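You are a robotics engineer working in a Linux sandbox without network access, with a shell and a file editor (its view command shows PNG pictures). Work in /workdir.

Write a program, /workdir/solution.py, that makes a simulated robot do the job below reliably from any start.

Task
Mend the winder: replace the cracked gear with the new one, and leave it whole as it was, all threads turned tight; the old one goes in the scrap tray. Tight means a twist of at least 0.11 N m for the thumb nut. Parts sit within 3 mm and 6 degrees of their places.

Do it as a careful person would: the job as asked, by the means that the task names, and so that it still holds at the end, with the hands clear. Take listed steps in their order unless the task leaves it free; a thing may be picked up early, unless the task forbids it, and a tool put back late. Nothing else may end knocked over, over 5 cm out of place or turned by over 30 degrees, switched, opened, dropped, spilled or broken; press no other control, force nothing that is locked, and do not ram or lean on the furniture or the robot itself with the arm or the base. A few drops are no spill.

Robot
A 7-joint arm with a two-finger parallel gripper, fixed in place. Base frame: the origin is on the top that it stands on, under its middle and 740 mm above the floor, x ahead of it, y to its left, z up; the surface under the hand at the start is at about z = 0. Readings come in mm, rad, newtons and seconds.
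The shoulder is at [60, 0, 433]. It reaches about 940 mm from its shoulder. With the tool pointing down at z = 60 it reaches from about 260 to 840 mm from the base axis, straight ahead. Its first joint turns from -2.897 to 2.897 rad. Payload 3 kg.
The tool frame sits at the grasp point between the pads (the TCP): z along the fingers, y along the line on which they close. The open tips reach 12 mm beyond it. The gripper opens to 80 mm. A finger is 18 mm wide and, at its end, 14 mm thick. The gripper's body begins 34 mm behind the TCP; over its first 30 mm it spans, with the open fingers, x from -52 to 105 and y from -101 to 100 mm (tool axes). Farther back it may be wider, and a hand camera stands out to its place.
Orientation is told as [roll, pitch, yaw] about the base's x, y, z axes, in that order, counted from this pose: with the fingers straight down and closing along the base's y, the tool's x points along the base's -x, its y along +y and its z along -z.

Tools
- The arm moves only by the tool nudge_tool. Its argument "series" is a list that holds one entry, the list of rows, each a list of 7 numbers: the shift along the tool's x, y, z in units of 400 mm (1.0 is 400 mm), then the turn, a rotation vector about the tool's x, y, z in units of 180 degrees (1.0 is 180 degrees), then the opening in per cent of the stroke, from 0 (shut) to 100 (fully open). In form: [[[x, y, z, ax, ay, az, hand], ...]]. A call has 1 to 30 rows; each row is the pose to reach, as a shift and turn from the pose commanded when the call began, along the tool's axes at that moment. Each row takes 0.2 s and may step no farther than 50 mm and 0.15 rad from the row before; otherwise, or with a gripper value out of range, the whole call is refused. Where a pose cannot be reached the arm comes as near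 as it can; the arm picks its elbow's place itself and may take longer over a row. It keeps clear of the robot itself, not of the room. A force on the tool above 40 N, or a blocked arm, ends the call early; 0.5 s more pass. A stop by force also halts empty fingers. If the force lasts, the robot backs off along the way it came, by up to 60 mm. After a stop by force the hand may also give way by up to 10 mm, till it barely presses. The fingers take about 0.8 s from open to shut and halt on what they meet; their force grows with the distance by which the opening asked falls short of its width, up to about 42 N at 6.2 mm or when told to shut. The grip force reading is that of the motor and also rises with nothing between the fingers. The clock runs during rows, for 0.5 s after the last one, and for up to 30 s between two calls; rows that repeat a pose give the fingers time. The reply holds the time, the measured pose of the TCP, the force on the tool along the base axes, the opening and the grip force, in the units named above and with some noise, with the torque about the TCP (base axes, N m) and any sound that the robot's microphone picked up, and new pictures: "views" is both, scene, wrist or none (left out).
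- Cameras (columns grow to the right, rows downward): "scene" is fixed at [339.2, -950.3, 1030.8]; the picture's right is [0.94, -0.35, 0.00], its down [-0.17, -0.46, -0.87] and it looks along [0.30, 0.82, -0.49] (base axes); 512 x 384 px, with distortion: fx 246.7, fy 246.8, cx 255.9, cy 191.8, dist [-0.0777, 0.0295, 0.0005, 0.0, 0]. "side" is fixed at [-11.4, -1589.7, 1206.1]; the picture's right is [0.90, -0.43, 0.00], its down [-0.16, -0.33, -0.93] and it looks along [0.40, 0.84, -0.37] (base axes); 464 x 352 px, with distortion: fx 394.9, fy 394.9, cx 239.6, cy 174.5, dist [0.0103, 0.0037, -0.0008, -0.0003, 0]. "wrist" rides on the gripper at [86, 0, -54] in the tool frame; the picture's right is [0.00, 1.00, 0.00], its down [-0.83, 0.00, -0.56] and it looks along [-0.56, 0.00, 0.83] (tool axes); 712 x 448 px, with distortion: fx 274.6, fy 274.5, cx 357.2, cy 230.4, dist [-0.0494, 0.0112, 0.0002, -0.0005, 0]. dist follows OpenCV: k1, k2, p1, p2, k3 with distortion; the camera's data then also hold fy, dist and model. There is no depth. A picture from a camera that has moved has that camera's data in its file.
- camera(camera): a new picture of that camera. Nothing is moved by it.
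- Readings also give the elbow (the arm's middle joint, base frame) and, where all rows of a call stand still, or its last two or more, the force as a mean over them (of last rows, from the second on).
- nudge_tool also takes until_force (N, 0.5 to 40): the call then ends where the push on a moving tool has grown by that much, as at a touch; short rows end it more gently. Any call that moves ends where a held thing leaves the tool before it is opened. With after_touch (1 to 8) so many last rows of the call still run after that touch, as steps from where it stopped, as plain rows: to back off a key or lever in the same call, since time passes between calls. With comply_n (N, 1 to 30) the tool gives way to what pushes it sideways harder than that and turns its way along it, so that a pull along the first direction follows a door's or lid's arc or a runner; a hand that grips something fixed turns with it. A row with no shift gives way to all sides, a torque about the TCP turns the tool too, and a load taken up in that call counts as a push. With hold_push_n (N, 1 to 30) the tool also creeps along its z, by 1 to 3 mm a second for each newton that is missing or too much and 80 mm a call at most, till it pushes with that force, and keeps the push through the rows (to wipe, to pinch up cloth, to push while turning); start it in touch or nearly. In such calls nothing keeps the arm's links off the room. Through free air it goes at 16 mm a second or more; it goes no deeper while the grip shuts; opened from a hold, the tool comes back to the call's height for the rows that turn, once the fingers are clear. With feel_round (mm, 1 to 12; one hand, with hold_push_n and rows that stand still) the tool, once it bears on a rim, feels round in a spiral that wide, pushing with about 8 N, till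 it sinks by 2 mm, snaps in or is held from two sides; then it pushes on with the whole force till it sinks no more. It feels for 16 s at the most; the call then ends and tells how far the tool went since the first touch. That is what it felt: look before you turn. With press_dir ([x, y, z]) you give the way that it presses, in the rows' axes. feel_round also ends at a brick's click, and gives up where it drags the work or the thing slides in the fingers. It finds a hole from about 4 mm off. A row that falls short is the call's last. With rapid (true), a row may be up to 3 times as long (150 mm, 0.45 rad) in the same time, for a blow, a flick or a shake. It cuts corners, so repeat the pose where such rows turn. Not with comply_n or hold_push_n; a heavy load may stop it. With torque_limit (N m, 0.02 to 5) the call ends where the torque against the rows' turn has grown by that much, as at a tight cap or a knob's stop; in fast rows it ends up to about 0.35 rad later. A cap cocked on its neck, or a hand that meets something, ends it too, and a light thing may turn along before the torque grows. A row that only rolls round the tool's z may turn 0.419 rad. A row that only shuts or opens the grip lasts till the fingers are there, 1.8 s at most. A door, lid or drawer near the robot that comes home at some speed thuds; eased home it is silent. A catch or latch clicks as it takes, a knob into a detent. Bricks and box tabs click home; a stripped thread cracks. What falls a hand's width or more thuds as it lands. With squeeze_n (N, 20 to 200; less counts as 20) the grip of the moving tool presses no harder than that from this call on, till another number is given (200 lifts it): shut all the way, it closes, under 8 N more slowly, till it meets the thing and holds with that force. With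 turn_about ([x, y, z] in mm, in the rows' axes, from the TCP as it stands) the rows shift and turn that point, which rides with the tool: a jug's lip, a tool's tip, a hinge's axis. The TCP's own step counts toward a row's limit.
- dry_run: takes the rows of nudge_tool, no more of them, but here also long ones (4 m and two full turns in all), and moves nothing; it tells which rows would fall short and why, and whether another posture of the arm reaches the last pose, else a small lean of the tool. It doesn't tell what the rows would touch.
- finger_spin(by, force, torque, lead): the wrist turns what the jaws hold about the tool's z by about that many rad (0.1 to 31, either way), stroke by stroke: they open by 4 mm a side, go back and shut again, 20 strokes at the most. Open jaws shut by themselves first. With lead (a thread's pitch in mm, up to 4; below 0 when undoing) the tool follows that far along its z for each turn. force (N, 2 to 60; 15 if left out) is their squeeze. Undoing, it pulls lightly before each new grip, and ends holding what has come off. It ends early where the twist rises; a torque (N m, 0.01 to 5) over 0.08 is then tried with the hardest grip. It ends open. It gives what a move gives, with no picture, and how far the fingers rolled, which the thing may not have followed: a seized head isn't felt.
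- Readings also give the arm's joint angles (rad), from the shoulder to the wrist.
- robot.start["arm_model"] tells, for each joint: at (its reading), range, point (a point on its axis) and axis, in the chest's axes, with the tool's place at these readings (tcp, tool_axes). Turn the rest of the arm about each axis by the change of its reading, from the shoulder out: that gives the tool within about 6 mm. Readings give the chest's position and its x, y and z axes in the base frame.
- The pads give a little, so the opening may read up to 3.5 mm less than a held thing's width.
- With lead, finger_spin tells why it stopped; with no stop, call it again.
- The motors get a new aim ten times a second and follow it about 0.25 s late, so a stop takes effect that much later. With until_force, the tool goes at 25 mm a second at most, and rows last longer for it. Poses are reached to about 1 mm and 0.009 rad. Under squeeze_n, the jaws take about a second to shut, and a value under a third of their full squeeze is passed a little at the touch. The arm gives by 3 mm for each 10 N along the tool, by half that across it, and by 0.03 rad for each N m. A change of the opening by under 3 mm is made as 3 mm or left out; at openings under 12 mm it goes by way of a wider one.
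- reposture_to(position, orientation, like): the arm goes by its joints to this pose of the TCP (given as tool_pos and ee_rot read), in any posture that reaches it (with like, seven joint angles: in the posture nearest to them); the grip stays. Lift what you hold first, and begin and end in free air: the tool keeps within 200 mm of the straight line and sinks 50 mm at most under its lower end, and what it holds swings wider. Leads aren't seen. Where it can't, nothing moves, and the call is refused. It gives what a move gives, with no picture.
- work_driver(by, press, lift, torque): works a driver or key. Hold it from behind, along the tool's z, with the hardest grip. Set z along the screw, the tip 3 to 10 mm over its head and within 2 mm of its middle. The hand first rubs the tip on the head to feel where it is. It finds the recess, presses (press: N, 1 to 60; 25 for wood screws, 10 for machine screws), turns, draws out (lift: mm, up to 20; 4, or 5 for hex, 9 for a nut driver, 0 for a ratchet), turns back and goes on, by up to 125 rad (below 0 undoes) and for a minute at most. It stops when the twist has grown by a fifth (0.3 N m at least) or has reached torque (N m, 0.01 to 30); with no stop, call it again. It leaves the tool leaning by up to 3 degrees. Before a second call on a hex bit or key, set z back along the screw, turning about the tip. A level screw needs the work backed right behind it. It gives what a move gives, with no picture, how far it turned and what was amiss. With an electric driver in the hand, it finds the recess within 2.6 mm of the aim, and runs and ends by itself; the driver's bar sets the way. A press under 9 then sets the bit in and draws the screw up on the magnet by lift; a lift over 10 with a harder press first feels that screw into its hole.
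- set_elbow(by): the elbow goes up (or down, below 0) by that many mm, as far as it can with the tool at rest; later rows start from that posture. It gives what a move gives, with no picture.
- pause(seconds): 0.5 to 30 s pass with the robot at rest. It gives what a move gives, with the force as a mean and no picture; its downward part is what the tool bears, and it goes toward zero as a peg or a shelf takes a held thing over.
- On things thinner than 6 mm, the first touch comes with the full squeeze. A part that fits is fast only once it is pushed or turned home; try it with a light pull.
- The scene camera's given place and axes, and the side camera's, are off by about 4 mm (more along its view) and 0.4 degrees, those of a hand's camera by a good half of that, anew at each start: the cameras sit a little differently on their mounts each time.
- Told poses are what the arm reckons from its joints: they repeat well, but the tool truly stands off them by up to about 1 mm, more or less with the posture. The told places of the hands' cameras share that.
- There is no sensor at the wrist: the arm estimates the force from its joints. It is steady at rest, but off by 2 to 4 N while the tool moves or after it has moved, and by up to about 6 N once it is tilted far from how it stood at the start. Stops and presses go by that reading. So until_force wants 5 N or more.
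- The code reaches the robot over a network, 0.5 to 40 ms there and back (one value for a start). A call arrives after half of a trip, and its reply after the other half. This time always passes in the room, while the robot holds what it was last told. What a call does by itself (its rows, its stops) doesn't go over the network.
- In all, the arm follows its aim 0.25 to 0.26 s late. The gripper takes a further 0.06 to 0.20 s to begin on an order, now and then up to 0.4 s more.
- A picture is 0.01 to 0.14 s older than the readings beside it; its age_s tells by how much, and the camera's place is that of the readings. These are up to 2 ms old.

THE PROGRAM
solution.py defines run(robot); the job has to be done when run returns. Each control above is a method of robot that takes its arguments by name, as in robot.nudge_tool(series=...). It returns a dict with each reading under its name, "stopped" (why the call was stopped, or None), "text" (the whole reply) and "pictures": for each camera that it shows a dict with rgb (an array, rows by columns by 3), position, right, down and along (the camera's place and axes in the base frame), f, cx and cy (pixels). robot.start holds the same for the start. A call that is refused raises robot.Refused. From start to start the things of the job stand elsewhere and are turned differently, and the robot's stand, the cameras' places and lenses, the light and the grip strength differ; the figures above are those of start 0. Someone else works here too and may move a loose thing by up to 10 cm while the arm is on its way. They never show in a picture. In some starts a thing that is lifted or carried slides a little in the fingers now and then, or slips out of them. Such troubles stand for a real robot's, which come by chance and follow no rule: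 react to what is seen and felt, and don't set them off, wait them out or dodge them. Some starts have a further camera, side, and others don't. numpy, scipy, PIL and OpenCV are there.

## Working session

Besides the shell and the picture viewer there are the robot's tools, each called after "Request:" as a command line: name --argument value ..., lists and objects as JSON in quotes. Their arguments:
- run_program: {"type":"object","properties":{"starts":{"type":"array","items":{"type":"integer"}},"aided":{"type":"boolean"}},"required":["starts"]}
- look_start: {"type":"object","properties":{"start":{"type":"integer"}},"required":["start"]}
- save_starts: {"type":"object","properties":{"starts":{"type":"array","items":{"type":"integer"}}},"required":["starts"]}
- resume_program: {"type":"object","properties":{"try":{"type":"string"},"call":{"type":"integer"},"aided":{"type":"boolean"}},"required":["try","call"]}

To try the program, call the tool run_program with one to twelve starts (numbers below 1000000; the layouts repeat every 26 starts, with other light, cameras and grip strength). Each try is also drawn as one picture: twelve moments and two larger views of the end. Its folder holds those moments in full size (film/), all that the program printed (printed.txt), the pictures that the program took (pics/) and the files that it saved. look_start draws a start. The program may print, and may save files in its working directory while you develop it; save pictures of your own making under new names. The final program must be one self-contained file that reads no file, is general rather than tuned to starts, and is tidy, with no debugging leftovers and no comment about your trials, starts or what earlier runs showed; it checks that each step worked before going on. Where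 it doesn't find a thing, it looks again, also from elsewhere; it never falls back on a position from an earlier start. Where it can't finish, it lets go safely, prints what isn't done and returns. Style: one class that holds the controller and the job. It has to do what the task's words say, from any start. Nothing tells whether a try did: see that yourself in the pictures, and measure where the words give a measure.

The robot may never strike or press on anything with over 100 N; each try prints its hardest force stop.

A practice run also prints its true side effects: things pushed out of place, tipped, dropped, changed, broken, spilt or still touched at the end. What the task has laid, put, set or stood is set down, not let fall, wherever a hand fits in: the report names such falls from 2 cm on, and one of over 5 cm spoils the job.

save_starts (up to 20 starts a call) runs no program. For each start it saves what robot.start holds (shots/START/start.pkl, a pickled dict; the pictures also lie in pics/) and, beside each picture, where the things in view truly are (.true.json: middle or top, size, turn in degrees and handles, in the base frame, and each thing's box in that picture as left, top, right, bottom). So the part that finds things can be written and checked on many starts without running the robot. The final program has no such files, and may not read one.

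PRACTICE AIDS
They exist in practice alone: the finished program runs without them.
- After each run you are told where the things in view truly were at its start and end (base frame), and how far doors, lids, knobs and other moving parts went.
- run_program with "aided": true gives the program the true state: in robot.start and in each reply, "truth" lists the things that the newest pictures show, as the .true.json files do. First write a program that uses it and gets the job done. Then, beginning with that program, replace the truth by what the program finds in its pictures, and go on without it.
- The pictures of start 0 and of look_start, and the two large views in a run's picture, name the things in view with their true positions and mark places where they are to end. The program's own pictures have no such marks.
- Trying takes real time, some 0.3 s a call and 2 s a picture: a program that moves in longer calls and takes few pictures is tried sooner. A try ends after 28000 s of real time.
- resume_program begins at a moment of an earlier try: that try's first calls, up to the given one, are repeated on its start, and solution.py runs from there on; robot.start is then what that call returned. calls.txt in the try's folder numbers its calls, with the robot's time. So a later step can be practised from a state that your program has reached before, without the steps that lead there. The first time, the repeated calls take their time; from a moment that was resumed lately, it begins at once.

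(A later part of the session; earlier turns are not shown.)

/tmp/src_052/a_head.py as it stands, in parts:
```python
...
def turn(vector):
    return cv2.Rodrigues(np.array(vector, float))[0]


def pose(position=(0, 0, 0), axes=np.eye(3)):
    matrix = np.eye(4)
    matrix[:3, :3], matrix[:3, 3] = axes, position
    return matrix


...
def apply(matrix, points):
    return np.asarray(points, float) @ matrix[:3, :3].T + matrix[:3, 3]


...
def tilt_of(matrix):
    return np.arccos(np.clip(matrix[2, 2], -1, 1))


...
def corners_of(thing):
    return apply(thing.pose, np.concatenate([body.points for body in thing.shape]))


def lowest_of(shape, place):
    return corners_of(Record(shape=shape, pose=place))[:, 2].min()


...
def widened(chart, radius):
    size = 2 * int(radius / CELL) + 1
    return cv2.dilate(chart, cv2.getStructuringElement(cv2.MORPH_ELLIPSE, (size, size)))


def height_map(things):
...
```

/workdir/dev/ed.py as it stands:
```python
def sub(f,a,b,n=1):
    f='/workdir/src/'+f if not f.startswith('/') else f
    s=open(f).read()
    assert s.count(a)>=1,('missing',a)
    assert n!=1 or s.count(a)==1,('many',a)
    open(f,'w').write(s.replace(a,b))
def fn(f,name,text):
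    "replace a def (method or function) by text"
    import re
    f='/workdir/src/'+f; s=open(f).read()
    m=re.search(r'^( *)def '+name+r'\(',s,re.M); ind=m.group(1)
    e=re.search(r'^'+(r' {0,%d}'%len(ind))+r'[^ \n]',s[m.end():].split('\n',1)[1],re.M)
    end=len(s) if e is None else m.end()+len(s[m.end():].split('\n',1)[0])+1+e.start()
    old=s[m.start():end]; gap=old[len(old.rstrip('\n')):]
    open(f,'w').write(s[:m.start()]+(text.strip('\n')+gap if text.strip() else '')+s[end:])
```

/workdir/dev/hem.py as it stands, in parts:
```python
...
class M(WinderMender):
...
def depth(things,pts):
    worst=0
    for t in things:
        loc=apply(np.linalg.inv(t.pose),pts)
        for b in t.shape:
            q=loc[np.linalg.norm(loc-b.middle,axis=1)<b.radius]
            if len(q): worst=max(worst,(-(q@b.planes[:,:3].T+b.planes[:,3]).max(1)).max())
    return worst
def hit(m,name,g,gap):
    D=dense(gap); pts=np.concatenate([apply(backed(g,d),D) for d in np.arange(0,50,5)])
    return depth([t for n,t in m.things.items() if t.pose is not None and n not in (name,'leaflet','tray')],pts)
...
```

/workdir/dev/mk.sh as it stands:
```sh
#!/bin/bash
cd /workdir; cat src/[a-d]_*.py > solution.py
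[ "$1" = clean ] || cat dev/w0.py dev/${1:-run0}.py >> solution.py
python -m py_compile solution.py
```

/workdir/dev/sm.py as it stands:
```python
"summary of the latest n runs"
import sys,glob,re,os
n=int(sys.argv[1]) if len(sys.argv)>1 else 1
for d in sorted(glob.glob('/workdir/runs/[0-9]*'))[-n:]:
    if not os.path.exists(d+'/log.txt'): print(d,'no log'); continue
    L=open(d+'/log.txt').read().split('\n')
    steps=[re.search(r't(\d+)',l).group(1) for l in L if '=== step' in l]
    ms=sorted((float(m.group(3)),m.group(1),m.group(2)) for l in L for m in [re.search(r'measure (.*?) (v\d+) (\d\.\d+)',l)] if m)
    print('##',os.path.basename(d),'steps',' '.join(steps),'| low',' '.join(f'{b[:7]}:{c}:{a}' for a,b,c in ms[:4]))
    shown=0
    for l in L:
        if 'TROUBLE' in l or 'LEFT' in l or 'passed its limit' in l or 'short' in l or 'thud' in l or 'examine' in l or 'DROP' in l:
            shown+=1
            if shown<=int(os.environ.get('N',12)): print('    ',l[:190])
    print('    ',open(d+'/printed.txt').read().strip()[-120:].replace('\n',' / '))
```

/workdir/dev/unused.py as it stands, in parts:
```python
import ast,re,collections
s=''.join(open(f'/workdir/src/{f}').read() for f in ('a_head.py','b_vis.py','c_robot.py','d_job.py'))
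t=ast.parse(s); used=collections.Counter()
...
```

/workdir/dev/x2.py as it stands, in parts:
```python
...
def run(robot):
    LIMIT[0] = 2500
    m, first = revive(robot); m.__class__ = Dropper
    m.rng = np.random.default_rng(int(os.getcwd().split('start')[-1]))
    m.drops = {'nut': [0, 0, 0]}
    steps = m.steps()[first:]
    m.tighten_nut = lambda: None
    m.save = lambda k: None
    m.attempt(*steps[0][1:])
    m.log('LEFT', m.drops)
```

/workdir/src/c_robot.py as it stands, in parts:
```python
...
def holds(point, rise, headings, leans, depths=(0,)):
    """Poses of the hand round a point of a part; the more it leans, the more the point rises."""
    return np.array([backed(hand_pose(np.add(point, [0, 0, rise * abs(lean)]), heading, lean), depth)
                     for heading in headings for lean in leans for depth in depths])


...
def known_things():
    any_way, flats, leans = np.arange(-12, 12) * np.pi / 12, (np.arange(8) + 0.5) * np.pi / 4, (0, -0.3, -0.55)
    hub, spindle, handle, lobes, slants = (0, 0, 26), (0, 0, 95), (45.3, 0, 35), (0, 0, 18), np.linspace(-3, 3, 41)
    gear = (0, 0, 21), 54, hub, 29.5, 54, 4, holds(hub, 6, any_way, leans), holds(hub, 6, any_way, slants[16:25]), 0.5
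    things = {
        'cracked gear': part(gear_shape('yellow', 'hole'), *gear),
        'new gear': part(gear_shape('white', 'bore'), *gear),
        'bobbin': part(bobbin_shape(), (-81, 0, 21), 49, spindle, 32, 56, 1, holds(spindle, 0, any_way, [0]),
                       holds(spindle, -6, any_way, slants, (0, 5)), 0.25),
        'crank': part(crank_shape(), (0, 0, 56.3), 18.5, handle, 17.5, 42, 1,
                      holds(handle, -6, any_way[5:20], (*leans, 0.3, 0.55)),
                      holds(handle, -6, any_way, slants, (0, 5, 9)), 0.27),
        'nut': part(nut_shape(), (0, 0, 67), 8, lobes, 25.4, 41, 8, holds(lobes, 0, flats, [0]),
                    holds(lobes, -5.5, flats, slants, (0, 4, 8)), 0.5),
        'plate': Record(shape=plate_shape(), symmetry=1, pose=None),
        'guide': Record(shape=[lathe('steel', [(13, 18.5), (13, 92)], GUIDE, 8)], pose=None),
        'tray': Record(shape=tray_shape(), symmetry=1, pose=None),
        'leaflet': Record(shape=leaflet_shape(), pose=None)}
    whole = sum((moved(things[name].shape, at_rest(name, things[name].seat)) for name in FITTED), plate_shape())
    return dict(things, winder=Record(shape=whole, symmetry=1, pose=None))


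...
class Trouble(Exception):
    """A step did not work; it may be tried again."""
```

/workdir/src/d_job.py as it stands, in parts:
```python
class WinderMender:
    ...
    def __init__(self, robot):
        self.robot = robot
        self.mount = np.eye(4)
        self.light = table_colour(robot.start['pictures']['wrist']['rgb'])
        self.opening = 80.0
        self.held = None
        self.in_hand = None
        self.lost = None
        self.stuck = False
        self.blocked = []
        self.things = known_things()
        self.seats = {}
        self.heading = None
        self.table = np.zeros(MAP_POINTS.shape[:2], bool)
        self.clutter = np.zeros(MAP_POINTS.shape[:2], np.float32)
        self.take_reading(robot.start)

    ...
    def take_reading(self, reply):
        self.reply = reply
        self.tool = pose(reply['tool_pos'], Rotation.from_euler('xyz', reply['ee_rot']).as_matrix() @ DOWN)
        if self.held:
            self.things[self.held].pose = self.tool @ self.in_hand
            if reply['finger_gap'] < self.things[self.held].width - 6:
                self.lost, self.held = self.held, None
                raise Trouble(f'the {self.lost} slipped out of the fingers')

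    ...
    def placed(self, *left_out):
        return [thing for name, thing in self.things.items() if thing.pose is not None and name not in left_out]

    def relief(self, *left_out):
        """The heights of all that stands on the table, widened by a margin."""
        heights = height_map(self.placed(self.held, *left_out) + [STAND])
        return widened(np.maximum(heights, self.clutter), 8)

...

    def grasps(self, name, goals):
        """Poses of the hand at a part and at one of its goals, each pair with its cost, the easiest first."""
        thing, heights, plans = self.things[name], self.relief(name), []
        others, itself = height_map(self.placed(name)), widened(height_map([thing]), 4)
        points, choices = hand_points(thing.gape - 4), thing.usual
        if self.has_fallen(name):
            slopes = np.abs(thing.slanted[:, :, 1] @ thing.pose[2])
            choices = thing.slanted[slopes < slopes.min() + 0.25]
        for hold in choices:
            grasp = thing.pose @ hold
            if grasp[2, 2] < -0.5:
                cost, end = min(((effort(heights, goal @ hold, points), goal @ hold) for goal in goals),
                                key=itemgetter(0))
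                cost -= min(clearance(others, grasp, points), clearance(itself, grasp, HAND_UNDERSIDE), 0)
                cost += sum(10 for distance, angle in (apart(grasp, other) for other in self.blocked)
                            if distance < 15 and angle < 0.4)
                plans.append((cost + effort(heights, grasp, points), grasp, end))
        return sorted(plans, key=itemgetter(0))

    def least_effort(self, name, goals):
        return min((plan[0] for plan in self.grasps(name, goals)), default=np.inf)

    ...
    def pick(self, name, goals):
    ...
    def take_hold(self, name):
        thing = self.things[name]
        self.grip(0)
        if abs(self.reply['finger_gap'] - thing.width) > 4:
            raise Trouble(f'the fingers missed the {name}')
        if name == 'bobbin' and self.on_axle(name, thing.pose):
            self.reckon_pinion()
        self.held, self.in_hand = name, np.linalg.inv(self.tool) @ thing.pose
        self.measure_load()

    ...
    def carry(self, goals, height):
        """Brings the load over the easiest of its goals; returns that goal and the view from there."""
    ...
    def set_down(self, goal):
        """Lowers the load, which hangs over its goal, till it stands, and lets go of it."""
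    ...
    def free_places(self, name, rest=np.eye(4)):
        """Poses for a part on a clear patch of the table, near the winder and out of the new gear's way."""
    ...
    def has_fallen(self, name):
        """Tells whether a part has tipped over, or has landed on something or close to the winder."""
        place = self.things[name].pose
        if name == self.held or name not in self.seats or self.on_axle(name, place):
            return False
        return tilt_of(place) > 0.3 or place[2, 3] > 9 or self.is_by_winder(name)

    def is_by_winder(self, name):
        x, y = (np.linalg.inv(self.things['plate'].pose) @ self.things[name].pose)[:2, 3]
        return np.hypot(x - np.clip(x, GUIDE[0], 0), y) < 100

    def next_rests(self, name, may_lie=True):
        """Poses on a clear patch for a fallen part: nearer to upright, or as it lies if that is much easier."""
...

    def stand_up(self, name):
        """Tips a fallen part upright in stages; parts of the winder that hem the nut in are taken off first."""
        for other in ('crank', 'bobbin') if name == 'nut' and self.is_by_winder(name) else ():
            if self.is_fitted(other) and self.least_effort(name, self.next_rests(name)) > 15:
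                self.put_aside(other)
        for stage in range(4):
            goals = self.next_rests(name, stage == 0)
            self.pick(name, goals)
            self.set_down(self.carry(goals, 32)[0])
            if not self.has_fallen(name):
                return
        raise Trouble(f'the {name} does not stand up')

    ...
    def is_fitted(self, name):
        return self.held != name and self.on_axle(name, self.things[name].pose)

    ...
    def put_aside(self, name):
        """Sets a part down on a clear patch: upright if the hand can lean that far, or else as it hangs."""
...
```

```bash
cd /workdir && cat > /tmp/t7.py <<'E'
import sys; sys.path.insert(0,'/workdir/dev')
from hem import *
from multiprocessing import Pool
def one(a):
    f,(x,y),rest=a
    m=M(f); nut=m.things['nut']; P=m.things['plate'].pose
    R=pose(axes=turn([0,0,rest[1]])@turn([rest[0],0,0])@turn([0,0,np.pi/8]))
    z=18.5 if abs(y)<52 else 0
    c=apply(R,[0,0,9]); nut.pose=P@pose([x-c[0],y-c[1],z-lowest_of(nut.shape,R)])@R
    if depth(m.placed('nut','leaflet','tray'),corners_of(nut))>1: return None
    out=f'{f[4:12]} ({x:4d},{y:4d}) tilt {rest[0]:.1f} yaw {rest[1]:.1f} fallen {int(m.has_fallen("nut"))}'
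    for off in (None,'crank','bobbin'):
        if off: m.things[off].pose=m.free_places(off)[0]
        g=m.grasps('nut',m.next_rests('nut'))
        out+=f' | {g[0][0]:5.1f} hit {hit(m,"nut",g[0][1],41):4.1f}' if g else ' | none'
    return out
if __name__=='__main__':
    A=[(f,p,r) for f in ('053_start350/state8.pkl',) for p in ((-98,-66),(-50,-68),(0,-78),(-81,-85),(-150,-68),(-135,-35),(-190,-20),(80,-30),(-30,-95),(-81,-105)) for r in ((0,0.2),(np.pi,0),(np.pi/2,0),(np.pi/2,1.57),(np.pi/2,3.14),(0.93,0.8))]
    with Pool(6) as p:
        for o in p.map(one,A):
            if o: print(o)
E
nproc; time OMP_NUM_THREADS=1 python /tmp/t7.py
```

```text
2
start350 ( -98, -66) tilt 0.0 yaw 0.2 fallen 1 |  25.6 hit  0.3 |  28.4 hit  1.7 |   9.9 hit  1.8
start350 ( -98, -66) tilt 3.1 yaw 0.0 fallen 1 |  13.5 hit  0.0 |  12.6 hit  0.0 |  18.4 hit  0.0
start350 ( -98, -66) tilt 1.6 yaw 0.0 fallen 1 |   5.4 hit  0.0 |  10.5 hit  0.0 |  11.4 hit  0.0
start350 ( -98, -66) tilt 1.6 yaw 1.6 fallen 1 | 131.4 hit 10.6 | 131.8 hit 10.6 |  35.6 hit  8.8
start350 ( -98, -66) tilt 1.6 yaw 3.1 fallen 1 |   8.7 hit  0.0 |  10.8 hit  0.0 |   8.6 hit  0.0
start350 ( -98, -66) tilt 0.9 yaw 0.8 fallen 1 |  47.2 hit  5.9 |  45.9 hit  5.5 |  20.7 hit  5.8
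start350 ( -50, -68) tilt 0.0 yaw 0.2 fallen 1 |  39.6 hit  1.9 |  40.7 hit  1.9 |  11.1 hit  4.4
start350 ( -50, -68) tilt 3.1 yaw 0.0 fallen 1 |  37.1 hit  0.0 |  37.7 hit  0.0 |  21.1 hit  1.3
start350 ( -50, -68) tilt 1.6 yaw 0.0 fallen 1 |  16.2 hit  0.0 |  17.6 hit  0.0 |  16.7 hit  0.0
start350 ( -50, -68) tilt 1.6 yaw 1.6 fallen 1 |  70.6 hit  9.9 |  70.9 hit  9.9 |  43.4 hit  8.7
start350 ( -50, -68) tilt 1.6 yaw 3.1 fallen 1 |  18.3 hit  0.0 |  18.7 hit  0.0 |  18.6 hit  0.0
start350 ( -50, -68) tilt 0.9 yaw 0.8 fallen 1 |  56.8 hit  5.0 |  45.0 hit  5.6 |  43.9 hit  5.7
start350 (   0, -78) tilt 0.0 yaw 0.2 fallen 1 |  17.3 hit  0.0 |  17.2 hit  0.0 |  16.5 hit  0.0
start350 (   0, -78) tilt 3.1 yaw 0.0 fallen 1 |  17.5 hit  0.0 |  18.0 hit  0.0 |  19.2 hit  0.0
start350 (   0, -78) tilt 1.6 yaw 0.0 fallen 1 |   4.1 hit  0.0 |   4.1 hit  0.0 |   4.2 hit  0.0
start350 (   0, -78) tilt 1.6 yaw 1.6 fallen 1 |  44.8 hit  8.5 |  52.7 hit  9.1 |  52.4 hit  8.5
start350 (   0, -78) tilt 1.6 yaw 3.1 fallen 1 |   4.7 hit  0.0 |   5.0 hit  0.0 |   8.9 hit  0.0
start350 (   0, -78) tilt 0.9 yaw 0.8 fallen 1 |  33.3 hit  1.5 |  34.7 hit  1.5 |  33.8 hit  1.8
start350 ( -81, -85) tilt 0.0 yaw 0.2 fallen 1 |   2.5 hit  0.0 |   4.0 hit  0.0 |   2.2 hit  0.0
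start350 ( -81, -85) tilt 3.1 yaw 0.0 fallen 1 |   2.5 hit  0.0 |  11.1 hit  0.0 |   2.4 hit  0.0
start350 ( -81, -85) tilt 1.6 yaw 0.0 fallen 1 |   4.2 hit  0.0 |   6.9 hit  0.0 |   6.7 hit  0.0
start350 ( -81, -85) tilt 1.6 yaw 1.6 fallen 1 |  88.5 hit 10.9 |  89.9 hit 10.9 |  28.3 hit  4.9
start350 ( -81, -85) tilt 1.6 yaw 3.1 fallen 1 |   4.1 hit  0.0 |   3.9 hit  0.0 |   1.7 hit  0.0
start350 ( -81, -85) tilt 0.9 yaw 0.8 fallen 1 |   9.9 hit  0.0 |   5.6 hit  0.0 |   3.9 hit  0.0
start350 (-150, -68) tilt 0.0 yaw 0.2 fallen 1 |   9.3 hit  0.0 |   9.4 hit  1.4 |   9.9 hit  0.0
start350 (-150, -68) tilt 3.1 yaw 0.0 fallen 1 |   9.7 hit  0.0 |  12.4 hit  0.0 |  18.4 hit  0.0
start350 (-150, -68) tilt 1.6 yaw 0.0 fallen 1 |   4.5 hit  0.0 |  10.5 hit  0.0 |  11.4 hit  0.0
start350 (-150, -68) tilt 1.6 yaw 1.6 fallen 1 |  72.3 hit  9.4 |  72.9 hit  9.4 |  32.9 hit  8.9
start350 (-150, -68) tilt 1.6 yaw 3.1 fallen 1 |   5.9 hit  0.0 |  10.9 hit  0.0 |   8.5 hit  0.0
start350 (-150, -68) tilt 0.9 yaw 0.8 fallen 1 |  62.4 hit  4.1 |  62.4 hit  4.1 |  19.6 hit  4.5
start350 (-135, -35) tilt 0.0 yaw 0.2 fallen 1 |  91.4 hit  1.8 |  91.8 hit  1.8 |   2.3 hit  0.0
start350 (-135, -35) tilt 3.1 yaw 0.0 fallen 1 |  41.6 hit  1.8 |  42.3 hit  1.8 |   4.6 hit  0.0
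start350 (-135, -35) tilt 1.6 yaw 0.0 fallen 1 |  25.5 hit  2.0 |  26.2 hit  2.0 |   5.3 hit  0.0
start350 (-135, -35) tilt 1.6 yaw 1.6 fallen 1 |  87.4 hit 11.6 |  87.3 hit 11.6 |  47.6 hit  3.6
start350 (-135, -35) tilt 1.6 yaw 3.1 fallen 1 |  26.6 hit  2.0 |  27.0 hit  2.0 |   2.8 hit  0.0
start350 (-135, -35) tilt 0.9 yaw 0.8 fallen 1 | 103.8 hit 11.5 | 104.2 hit 11.5 |   2.8 hit  0.0
start350 (-190, -20) tilt 0.0 yaw 0.2 fallen 1 |  10.1 hit  0.0 |  26.3 hit  4.1 |  57.7 hit  9.8
start350 (-190, -20) tilt 3.1 yaw 0.0 fallen 1 |   8.8 hit  0.0 |   7.3 hit  0.0 |  45.7 hit  8.9
start350 (-190, -20) tilt 1.6 yaw 0.0 fallen 1 |  44.7 hit  0.0 |  46.1 hit  6.9 |  45.2 hit  6.9
start350 (-190, -20) tilt 1.6 yaw 1.6 fallen 1 |  49.9 hit  0.0 |  50.5 hit  0.0 |  55.2 hit  0.0
start350 (-190, -20) tilt 1.6 yaw 3.1 fallen 1 |  46.8 hit  0.0 |  47.2 hit  0.0 |  47.9 hit  0.0
start350 (-190, -20) tilt 0.9 yaw 0.8 fallen 1 | 112.3 hit 10.6 | 113.4 hit 12.0 | 113.1 hit 11.6
start350 (  80, -30) tilt 0.0 yaw 0.2 fallen 1 |   3.1 hit  0.0 |   0.6 hit  0.0 |   0.7 hit  0.0
start350 (  80, -30) tilt 3.1 yaw 0.0 fallen 1 |   7.6 hit  0.0 |   9.2 hit  0.0 |   9.4 hit  0.0
start350 (  80, -30) tilt 1.6 yaw 0.0 fallen 1 |  12.1 hit  2.0 |  12.0 hit  2.0 |  13.2 hit  2.0
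start350 (  80, -30) tilt 1.6 yaw 1.6 fallen 1 |   5.0 hit  0.0 |   5.3 hit  0.0 |   5.2 hit  0.0
start350 (  80, -30) tilt 1.6 yaw 3.1 fallen 1 |  22.6 hit  2.2 |  20.3 hit  5.6 |  20.1 hit  5.6
start350 (  80, -30) tilt 0.9 yaw 0.8 fallen 1 |   3.7 hit  0.0 |   4.3 hit  0.0 |   3.0 hit  0.0
start350 ( -30, -95) tilt 0.0 yaw 0.2 fallen 1 |   1.7 hit  0.0 |   2.1 hit  0.0 |   1.4 hit  0.0
start350 ( -30, -95) tilt 3.1 yaw 0.0 fallen 1 |   2.5 hit  0.0 |   2.3 hit  0.0 |   2.4 hit  0.0
start350 ( -30, -95) tilt 1.6 yaw 0.0 fallen 1 |   4.2 hit  0.0 |   4.1 hit  0.0 |   4.2 hit  0.0
start350 ( -30, -95) tilt 1.6 yaw 1.6 fallen 1 |  55.3 hit  6.8 |  50.7 hit  9.5 |  25.3 hit  1.5
start350 ( -30, -95) tilt 1.6 yaw 3.1 fallen 1 |   3.6 hit  0.0 |   3.6 hit  0.0 |   1.7 hit  0.0
start350 ( -30, -95) tilt 0.9 yaw 0.8 fallen 1 |  12.2 hit  0.0 |  13.6 hit  0.0 |  12.7 hit  0.0
start350 ( -81,-105) tilt 0.0 yaw 0.2 fallen 0 |   1.4 hit  0.0 |   1.4 hit  0.0 |   1.5 hit  0.0
start350 ( -81,-105) tilt 3.1 yaw 0.0 fallen 1 |   6.3 hit  0.0 |   8.0 hit  0.0 |   8.2 hit  0.0
start350 ( -81,-105) tilt 1.6 yaw 0.0 fallen 1 |   4.3 hit  0.0 |   4.7 hit  0.0 |   4.4 hit  0.0
start350 ( -81,-105) tilt 1.6 yaw 1.6 fallen 1 |  74.5 hit  9.2 |  75.6 hit  9.2 |  12.7 hit  0.9
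start350 ( -81,-105) tilt 1.6 yaw 3.1 fallen 1 |   2.7 hit  0.0 |   2.7 hit  0.0 |   8.7 hit  0.0
start350 ( -81,-105) tilt 0.9 yaw 0.8 fallen 1 |   2.7 hit  0.0 |   3.2 hit  0.0 |   2.8 hit  0.0
real	3m51.014s
user	7m26.520s
sys	0m1.671s
```

```bash
cd /workdir && python - <<'E'
import sys; sys.path.insert(0,'dev')
from ed import *
sub('d_job.py','''    def grasps(self, name, goals):
        """Poses of the hand at a part and at one of its goals, each pair with its cost, the easiest first."""
        thing, heights, plans = self.things[name], self.relief(name), []
        others, itself = height_map(self.placed(name)), widened(height_map([thing]), 4)
''','''    def grasps(self, name, goals, *left_out):
        """Poses of the hand at a part and at one of its goals, each pair with its cost, the easiest first."""
        thing, heights, plans = self.things[name], self.relief(name, *left_out), []
        others, itself = height_map(self.placed(name, *left_out)), widened(height_map([thing]), 4)
''')
fn('d_job.py','least_effort','''
    def least_effort(self, name, goals, *left_out):
        return min((plan[0] for plan in self.grasps(name, goals, *left_out)), default=np.inf)
''')
fn('d_job.py','stand_up','''
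    def is_hemmed_in(self, name):
        """Tells whether a fallen part would be much easier to take with the crank and the bobbin off."""
        goals = self.next_rests(name)
        return self.least_effort(name, goals) > self.least_effort(name, goals, 'crank', 'bobbin') + 15

    def stand_up(self, name):
        """Tips a fallen part upright in stages, on a clear patch."""
        for other in ('crank', 'bobbin'):
            if name == 'nut' and self.is_fitted(other) and self.is_by_winder(name) and self.is_hemmed_in(name):
                self.put_aside(other)
        for stage in range(4):
            goals = self.next_rests(name, stage == 0)
            self.pick(name, goals)
            self.set_down(self.carry(goals, 32)[0])
            if not self.has_fallen(name):
                return
        raise Trouble(f'the {name} does not stand up')
''')
sub('d_job.py',"if reply['finger_gap'] < self.things[self.held].width - 6:","if reply['finger_gap'] < self.held_width - 5:")
sub('d_job.py',"""        self.in_hand = None
""","""        self.held_width = None
        self.in_hand = None
""")
sub('d_job.py',"""        if abs(self.reply['finger_gap'] - thing.width) > 4:
            raise Trouble(f'the fingers missed the {name}')
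""","""        self.held_width = self.reply['finger_gap']
        if not 0.55 * thing.width < self.held_width < thing.width + 4:
            raise Trouble(f'the fingers missed the {name}')
""")
sub('c_robot.py',"""    gear = (0, 0, 21), 54,""","""    by_ends = pose([0, 0, 9], turn([np.pi / 2, 0, 0])) @ holds((0, 0, 0), 0, (0, np.pi), slants, (5, 8))
    gear = (0, 0, 21), 54,""")
sub('c_robot.py',"holds(lobes, -5.5, flats, slants, (0, 4, 8)), 0.5),","np.concatenate([holds(lobes, -5.5, flats, slants, (0, 4, 8)), by_ends]), 0.5),")
E
grep -h "grip \|gap" runs/055_start338/log.txt | head -5
cat > /tmp/t7.py <<'E'
import sys; sys.path.insert(0,'/workdir/dev')
from hem import *
from multiprocessing import Pool
def one(a):
    f,(x,y),rest=a
    m=M(f); nut=m.things['nut']; P=m.things['plate'].pose
    R=pose(axes=turn([0,0,rest[1]])@turn([rest[0],0,0])@turn([0,0,np.pi/8]))
    z=18.5 if abs(y)<52 else 0
    c=apply(R,[0,0,9]); nut.pose=P@pose([x-c[0],y-c[1],z-lowest_of(nut.shape,R)])@R
    if depth(m.placed('nut','leaflet','tray'),corners_of(nut))>1: return None
    out=f'{f[4:12]} ({x:4d},{y:4d}) tilt {rest[0]:.1f} yaw {rest[1]:.1f}'
    for off in ('crank','bobbin'):
        if m.is_by_winder('nut') and m.is_hemmed_in('nut'): m.things[off].pose=m.free_places(off)[0]; out+=' -'+off
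    G=m.next_rests('nut'); g=m.grasps('nut',G)
    out+=f' | {g[0][0]:5.1f} hit {hit(m,"nut",g[0][1],41):4.1f} ends {abs(g[0][1][:3,1]@nut.pose[:3,2]):.0f} to tilt {tilt_of(G[0]):.1f}' if g else ' | none'
    return out
if __name__=='__main__':
    A=[(f,p,r) for f in ('053_start350/state8.pkl',) for p in ((-98,-66),(-50,-68),(0,-78),(-81,-85),(-135,-35),(-30,-95),(-81,-105)) for r in ((0,0.2),(np.pi/2,0.6),(np.pi/2,1.57),(np.pi/2,-1.2),(0.93,0.8))]
    with Pool(2) as p:
        for o in p.map(one,A):
            if o: print(o)
E
time OMP_NUM_THREADS=1 python /tmp/t7.py
```

```text
   <357> t635.1 n4 [547.7, 251.7, 85.9] yaw 100.4 gap 25.5 F [0.6, -0.1, 0.5] T -0.04 grip 28.2 
   <358> t636.9 n6 [547.8, 251.7, 85.9] yaw 91.0 gap 25.5 F [-0.1, 0.6, 0.7] T 0.06 grip 28.2 
   <359> t638.4 n2 [547.8, 251.7, 85.8] yaw 90.5 gap 36.4 F [0.0, -0.1, 0.7] T -0.04 grip 0.0 
   <360> t639.1 n1 [547.8, 251.7, 85.8] yaw 90.5 gap 36.4 F [0.0, -0.2, 0.7] T -0.07 grip 0.1 
   <361> t639.9 n1 [547.8, 251.7, 85.8] yaw 90.5 gap 36.4 F [0.0, -0.1, 0.7] T -0.06 grip 0.1 
start350 ( -98, -66) tilt 0.0 yaw 0.2 -crank -bobbin |   9.9 hit  1.8 ends 0 to tilt 0.0
start350 ( -98, -66) tilt 1.6 yaw 0.6 -crank -bobbin |  19.9 hit  6.1 ends 0 to tilt 0.5
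start350 ( -98, -66) tilt 1.6 yaw 1.6 |   9.0 hit  0.0 ends 1 to tilt 1.6
start350 ( -98, -66) tilt 1.6 yaw -1.2 -crank -bobbin |  18.6 hit  5.5 ends 1 to tilt 1.6
start350 ( -98, -66) tilt 0.9 yaw 0.8 -crank -bobbin |  20.7 hit  5.8 ends 0 to tilt 0.0
start350 ( -50, -68) tilt 0.0 yaw 0.2 -crank -bobbin |  11.1 hit  4.4 ends 0 to tilt 0.0
start350 ( -50, -68) tilt 1.6 yaw 0.6 |  53.7 hit  5.0 ends 0 to tilt 0.5
start350 ( -50, -68) tilt 1.6 yaw 1.6 |  19.0 hit  0.0 ends 1 to tilt 1.6
start350 ( -50, -68) tilt 1.6 yaw -1.2 |  42.9 hit  4.1 ends 1 to tilt 1.6
start350 ( -50, -68) tilt 0.9 yaw 0.8 |  56.8 hit  5.0 ends 0 to tilt 0.0
start350 (   0, -78) tilt 0.0 yaw 0.2 |  17.3 hit  0.0 ends 0 to tilt 0.0
start350 (   0, -78) tilt 1.6 yaw 0.6 |  37.5 hit  0.4 ends 0 to tilt 0.5
start350 (   0, -78) tilt 1.6 yaw 1.6 |  18.5 hit  0.0 ends 1 to tilt 1.6
start350 (   0, -78) tilt 1.6 yaw -1.2 |  33.9 hit  0.0 ends 1 to tilt 1.6
start350 (   0, -78) tilt 0.9 yaw 0.8 |  33.3 hit  1.5 ends 0 to tilt 0.0
start350 ( -81, -85) tilt 0.0 yaw 0.2 |   2.5 hit  0.0 ends 0 to tilt 0.0
start350 ( -81, -85) tilt 1.6 yaw 0.6 |   4.0 hit  0.0 ends 0 to tilt 0.5
start350 ( -81, -85) tilt 1.6 yaw 1.6 |   2.8 hit  0.0 ends 1 to tilt 1.6
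start350 ( -81, -85) tilt 1.6 yaw -1.2 |   3.3 hit  0.0 ends 1 to tilt 1.6
start350 ( -81, -85) tilt 0.9 yaw 0.8 |   9.9 hit  0.0 ends 0 to tilt 0.0
start350 (-135, -35) tilt 0.0 yaw 0.2 -crank -bobbin |   2.3 hit  0.0 ends 0 to tilt 0.0
start350 (-135, -35) tilt 1.6 yaw 0.6 -crank -bobbin |   3.6 hit  0.0 ends 0 to tilt 0.5
start350 (-135, -35) tilt 1.6 yaw 1.6 -crank -bobbin |   4.6 hit  0.0 ends 1 to tilt 1.6
start350 (-135, -35) tilt 1.6 yaw -1.2 -crank -bobbin |   3.3 hit  0.0 ends 1 to tilt 1.6
start350 (-135, -35) tilt 0.9 yaw 0.8 -crank -bobbin |   2.8 hit  0.0 ends 0 to tilt 0.0
start350 ( -30, -95) tilt 0.0 yaw 0.2 |   1.7 hit  0.0 ends 0 to tilt 0.0
start350 ( -30, -95) tilt 1.6 yaw 0.6 |   4.0 hit  0.0 ends 0 to tilt 0.5
start350 ( -30, -95) tilt 1.6 yaw 1.6 |   2.6 hit  0.0 ends 1 to tilt 1.6
start350 ( -30, -95) tilt 1.6 yaw -1.2 |   2.8 hit  0.0 ends 1 to tilt 1.6
start350 ( -30, -95) tilt 0.9 yaw 0.8 |  12.2 hit  0.0 ends 0 to tilt 0.0
start350 ( -81,-105) tilt 0.0 yaw 0.2 |   1.4 hit  0.0 ends 0 to tilt 0.0
start350 ( -81,-105) tilt 1.6 yaw 0.6 |   3.9 hit  0.0 ends 0 to tilt 0.5
start350 ( -81,-105) tilt 1.6 yaw 1.6 |   2.7 hit  0.0 ends 1 to tilt 1.6
start350 ( -81,-105) tilt 1.6 yaw -1.2 |   3.5 hit  0.0 ends 0 to tilt 0.5
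start350 ( -81,-105) tilt 0.9 yaw 0.8 |   2.7 hit  0.0 ends 0 to tilt 0.0
real	2m10.247s
user	3m55.360s
sys	0m0.655s
```

```bash
cd /workdir && sed -i "s/^    m.log('LEFT', m.drops)/    m.withdraw(); m.log('LEFT', m.drops)/" dev/x2.py && bash dev/mk.sh x2 && grep -n "held_width" src/d_job.py
```

```text
10:        self.held_width = None
29:            if reply['finger_gap'] < self.held_width - 5:
444:        self.held_width = self.reply['finger_gap']
445:        if not 0.55 * thing.width < self.held_width < thing.width + 4:
```

Request:
resume_program --try "053_start350" --call 268

```text
start 350: the program ran to its end; ended at 813 s after 225 calls; force stops 0; side effects: none; picture: runs/060_start350/film.png
truly, at the start (base frame, mm): new gear middle [836.0, -276.0, 22.0], turned -80.0 degrees; bobbin middle [534.0, -160.0, 77.0], turned 0.0 degrees; crank middle [637.0, -160.0, 78.0], turned 0.0 degrees; thumb nut middle [615.0, -160.0, 76.0], turned 0.0 degrees; cracked gear middle [615.0, -160.0, 43.0], turned 0.0 degrees; scrap tray top [140.0, -240.0, 4.0], turned 0.0 degrees; leaflet middle [368.0, 86.0, 133.0], turned 2.0 degrees
truly, at the end (base frame, mm): new gear middle [615.0, -159.0, 43.0], turned -95.0 degrees; bobbin middle [534.0, -159.0, 77.0], turned 12.0 degrees; crank middle [638.0, -165.0, 78.0], turned -5.0 degrees; thumb nut middle [615.0, -160.0, 81.0], turned -158.0 degrees; cracked gear middle [139.0, -237.0, 26.0], turned -45.0 degrees; scrap tray top [140.0, -240.0, 4.0], turned 0.0 degrees; leaflet middle [368.0, 86.0, 133.0], turned 2.0 degrees
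revived /workdir/runs/053_start350/state8.pkl
Trouble: dropped.
Trouble: dropped.
Trouble: the nut slipped out of the fingers.
Trouble: dropped.
```

Request:
resume_program --try "053_start357" --call 272

```text
start 357: the program ran to its end; ended at 934 s after 276 calls; force stops 0; side effects: none; picture: runs/061_start357/film.png
truly, at the start (base frame, mm): new gear middle [802.0, -201.0, 22.0], turned 24.0 degrees; bobbin middle [484.0, -260.0, 77.0], turned 0.0 degrees; crank middle [587.0, -260.0, 78.0], turned 0.0 degrees; thumb nut middle [565.0, -260.0, 76.0], turned 0.0 degrees; cracked gear middle [565.0, -260.0, 43.0], turned 0.0 degrees; scrap tray top [90.0, -340.0, 4.0], turned 0.0 degrees; leaflet middle [482.0, -13.0, 133.0], turned 2.0 degrees
truly, at the end (base frame, mm): new gear middle [565.0, -260.0, 43.0], turned -2.0 degrees; bobbin middle [484.0, -259.0, 77.0], turned 1.0 degrees; crank middle [589.0, -260.0, 77.0], turned -2.0 degrees; thumb nut middle [565.0, -260.0, 81.0], turned 22.0 degrees; cracked gear middle [91.0, -338.0, 26.0], turned -68.0 degrees; scrap tray top [90.0, -340.0, 4.0], turned 0.0 degrees; leaflet middle [482.0, -13.0, 133.0], turned 2.0 degrees
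revived /workdir/runs/053_start357/state8.pkl
Trouble: dropped.
Trouble: dropped.
Trouble: dropped.
```

Request:
resume_program --try "053_start362" --call 294

```text
start 362: the program ran to its end; ended at 730 s after 160 calls; force stops 0; side effects: none; picture: runs/062_start362/film.png
truly, at the start (base frame, mm): new gear middle [776.0, 327.0, 22.0], turned 82.0 degrees; bobbin middle [491.0, 194.0, 77.0], turned 45.0 degrees; crank middle [563.0, 266.0, 78.0], turned 45.0 degrees; thumb nut middle [548.0, 251.0, 76.0], turned 45.0 degrees; cracked gear middle [548.0, 251.0, 43.0], turned 45.0 degrees; scrap tray top [269.0, -141.0, 4.0], turned 45.0 degrees; leaflet middle [299.0, 366.0, 133.0], turned 48.0 degrees
truly, at the end (base frame, mm): new gear middle [548.0, 251.0, 43.0], turned 135.0 degrees; bobbin middle [491.0, 194.0, 77.0], turned -133.0 degrees; crank middle [565.0, 268.0, 77.0], turned 45.0 degrees; thumb nut middle [548.0, 251.0, 81.0], turned -113.0 degrees; cracked gear middle [267.0, -141.0, 26.0], turned -23.0 degrees; scrap tray top [269.0, -141.0, 4.0], turned 45.0 degrees; leaflet middle [299.0, 366.0, 133.0], turned 48.0 degrees
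revived /workdir/runs/053_start362/state8.pkl
Trouble: dropped.
Trouble: dropped.
Trouble: the nut slipped out of the fingers.
```

```bash
cd /workdir && N=20 python dev/sm.py 3 | grep -v thud
```

```text
## 060_start350 steps  | low nut:v385:0.66 nut:v360:0.67 nut:v377:0.75 nut:v453:0.79
     [283 t450] DROP nut 0 (618.9,-209.1,103.0 y48.7 t0.2) d 56 []
     [283 t450] TROUBLE dropped
     [302 t477]   examine nut v302 True best 0.83 [ 618.9  -209.11  102.98] 130 (603.9,-247.1,0.0 y5.6 t0.0)  cpu 16.8
     [335 t539] DROP nut 0 (603.7,-192.0,103.6 y-30.3 t0.2) d 38 []
     [335 t539] TROUBLE dropped
     [354 t566]   examine nut v354 True best 0.80 [ 603.72 -192.02  103.57] 130 (588.2,-229.2,0.0 y47.8 t0.0)  cpu 15.4
     [414 t670]   examine nut v414 True best 0.89 [ 493.41 -306.92   27.41] 130 (540.1,-314.5,0.0 y11.8 t0.0)  cpu 15.9
     [428 t696] DROP nut 0 (621.8,-192.5,101.7 y57.6 t0.4) d 41 []
     [428 t696] TROUBLE dropped
     [447 t724]   examine nut v447 True best 0.88 [ 621.84 -192.5   101.74] 130 (622.2,-199.4,33.1 y7.8 t2.1)  cpu 18.6
     [493 t813] LEFT {'nut': []}
     3_start350/state8.pkl / Trouble: dropped. / Trouble: dropped. / Trouble: the nut slipped out of the fingers. / Trouble: dropped.
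## 061_start357 steps  | low nut:v312:0.78 nut:v420:0.78 nut:v363:0.79 nut:v310:0.8
     [286 t466] DROP nut 0 (560.8,-285.4,102.7 y52.9 t0.2) d 31 []
     [286 t466] TROUBLE dropped
     [305 t493]   examine nut v305 True best 0.92 [ 560.75 -285.37  102.68] 130 (551.5,-317.1,32.7 y34.3 t1.1)  cpu 16.5
     [339 t556] DROP nut 0 (560.8,-277.3,104.8 y152.6 t0.2) d 31 []
     [339 t556] TROUBLE dropped
     [358 t584]   examine nut v358 True best 0.93 [ 560.8  -277.35  104.82] 130 (547.5,-312.2,33.0 y6.2 t1.3)  cpu 19.3
     [391 t647] DROP nut 0 (560.6,-277.2,105.3 y108.5 t0.2) d 25 []
     [391 t647] TROUBLE dropped
     [410 t675]   examine nut v410 True best 0.85 [ 560.57 -277.17  105.29] 130 (543.0,-348.9,18.3 y-31.0 t178.4)  cpu 17.5
     [449 t758]   examine nut v449 True best 0.84 [ 348.29 -387.96   18.32] 130 (347.6,-387.8,17.9 y-29.5 t179.2)  cpu 16.9
     [488 t828]   examine nut v488 True best 0.91 [ 341.18 -394.48   16.62] 130 (338.2,-399.8,13.5 y141.5 t90.8)  cpu 16.3
     [526 t895]   examine nut v526 True best 0.84 [ 351.46 -391.46    4.46] 130 (352.4,-392.4,0.0 y22.2 t0.0)  cpu 16.3
     [548 t934] LEFT {'nut': []}
     revived /workdir/runs/053_start357/state8.pkl / Trouble: dropped. / Trouble: dropped. / Trouble: dropped.
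## 062_start362 steps  | low nut:v332:0.69 nut:v387:0.73 nut:v400:0.75 nut:v390:0.76
     [308 t483] DROP nut 0 (556.2,239.9,102.7 y105.5 t0.5) d 26 []
     [308 t483] TROUBLE dropped
     [327 t511]   examine nut v327 True best 0.84 [556.15 239.89 102.71] 130 (575.1,204.5,33.3 y38.8 t0.8)  cpu 19.1
     [360 t574] DROP nut 0 (564.3,220.7,104.1 y150.8 t0.4) d 44 []
     [360 t574] TROUBLE dropped
     [379 t603]   examine nut v379 True best 0.78 [564.34 220.69 104.05] 130 (580.9,179.1,0.0 y4.5 t0.0)  cpu 18.3
     [413 t662] TROUBLE the nut slipped out of the fingers
     [432 t691]   examine nut v432 True best 0.83 [548.42  47.03  53.63] 130 (524.2,28.8,0.0 y9.6 t0.0)  cpu 17.8
     [454 t730] LEFT {'nut': []}
     d /workdir/runs/053_start362/state8.pkl / Trouble: dropped. / Trouble: dropped. / Trouble: the nut slipped out of the fingers.
```

```bash
cd /workdir && bash dev/mk.sh && rm -rf /tmp/src_063 && cp -r src /tmp/src_063 && awk 'length>120' src/*.py; python dev/unused.py; df -h /workdir | tail -1
```

```text
unused local sweep score
unused local sweep score
unused def run
unused def __init__
1715 lines
/dev/vda        252G   13G   69G  15% /
```

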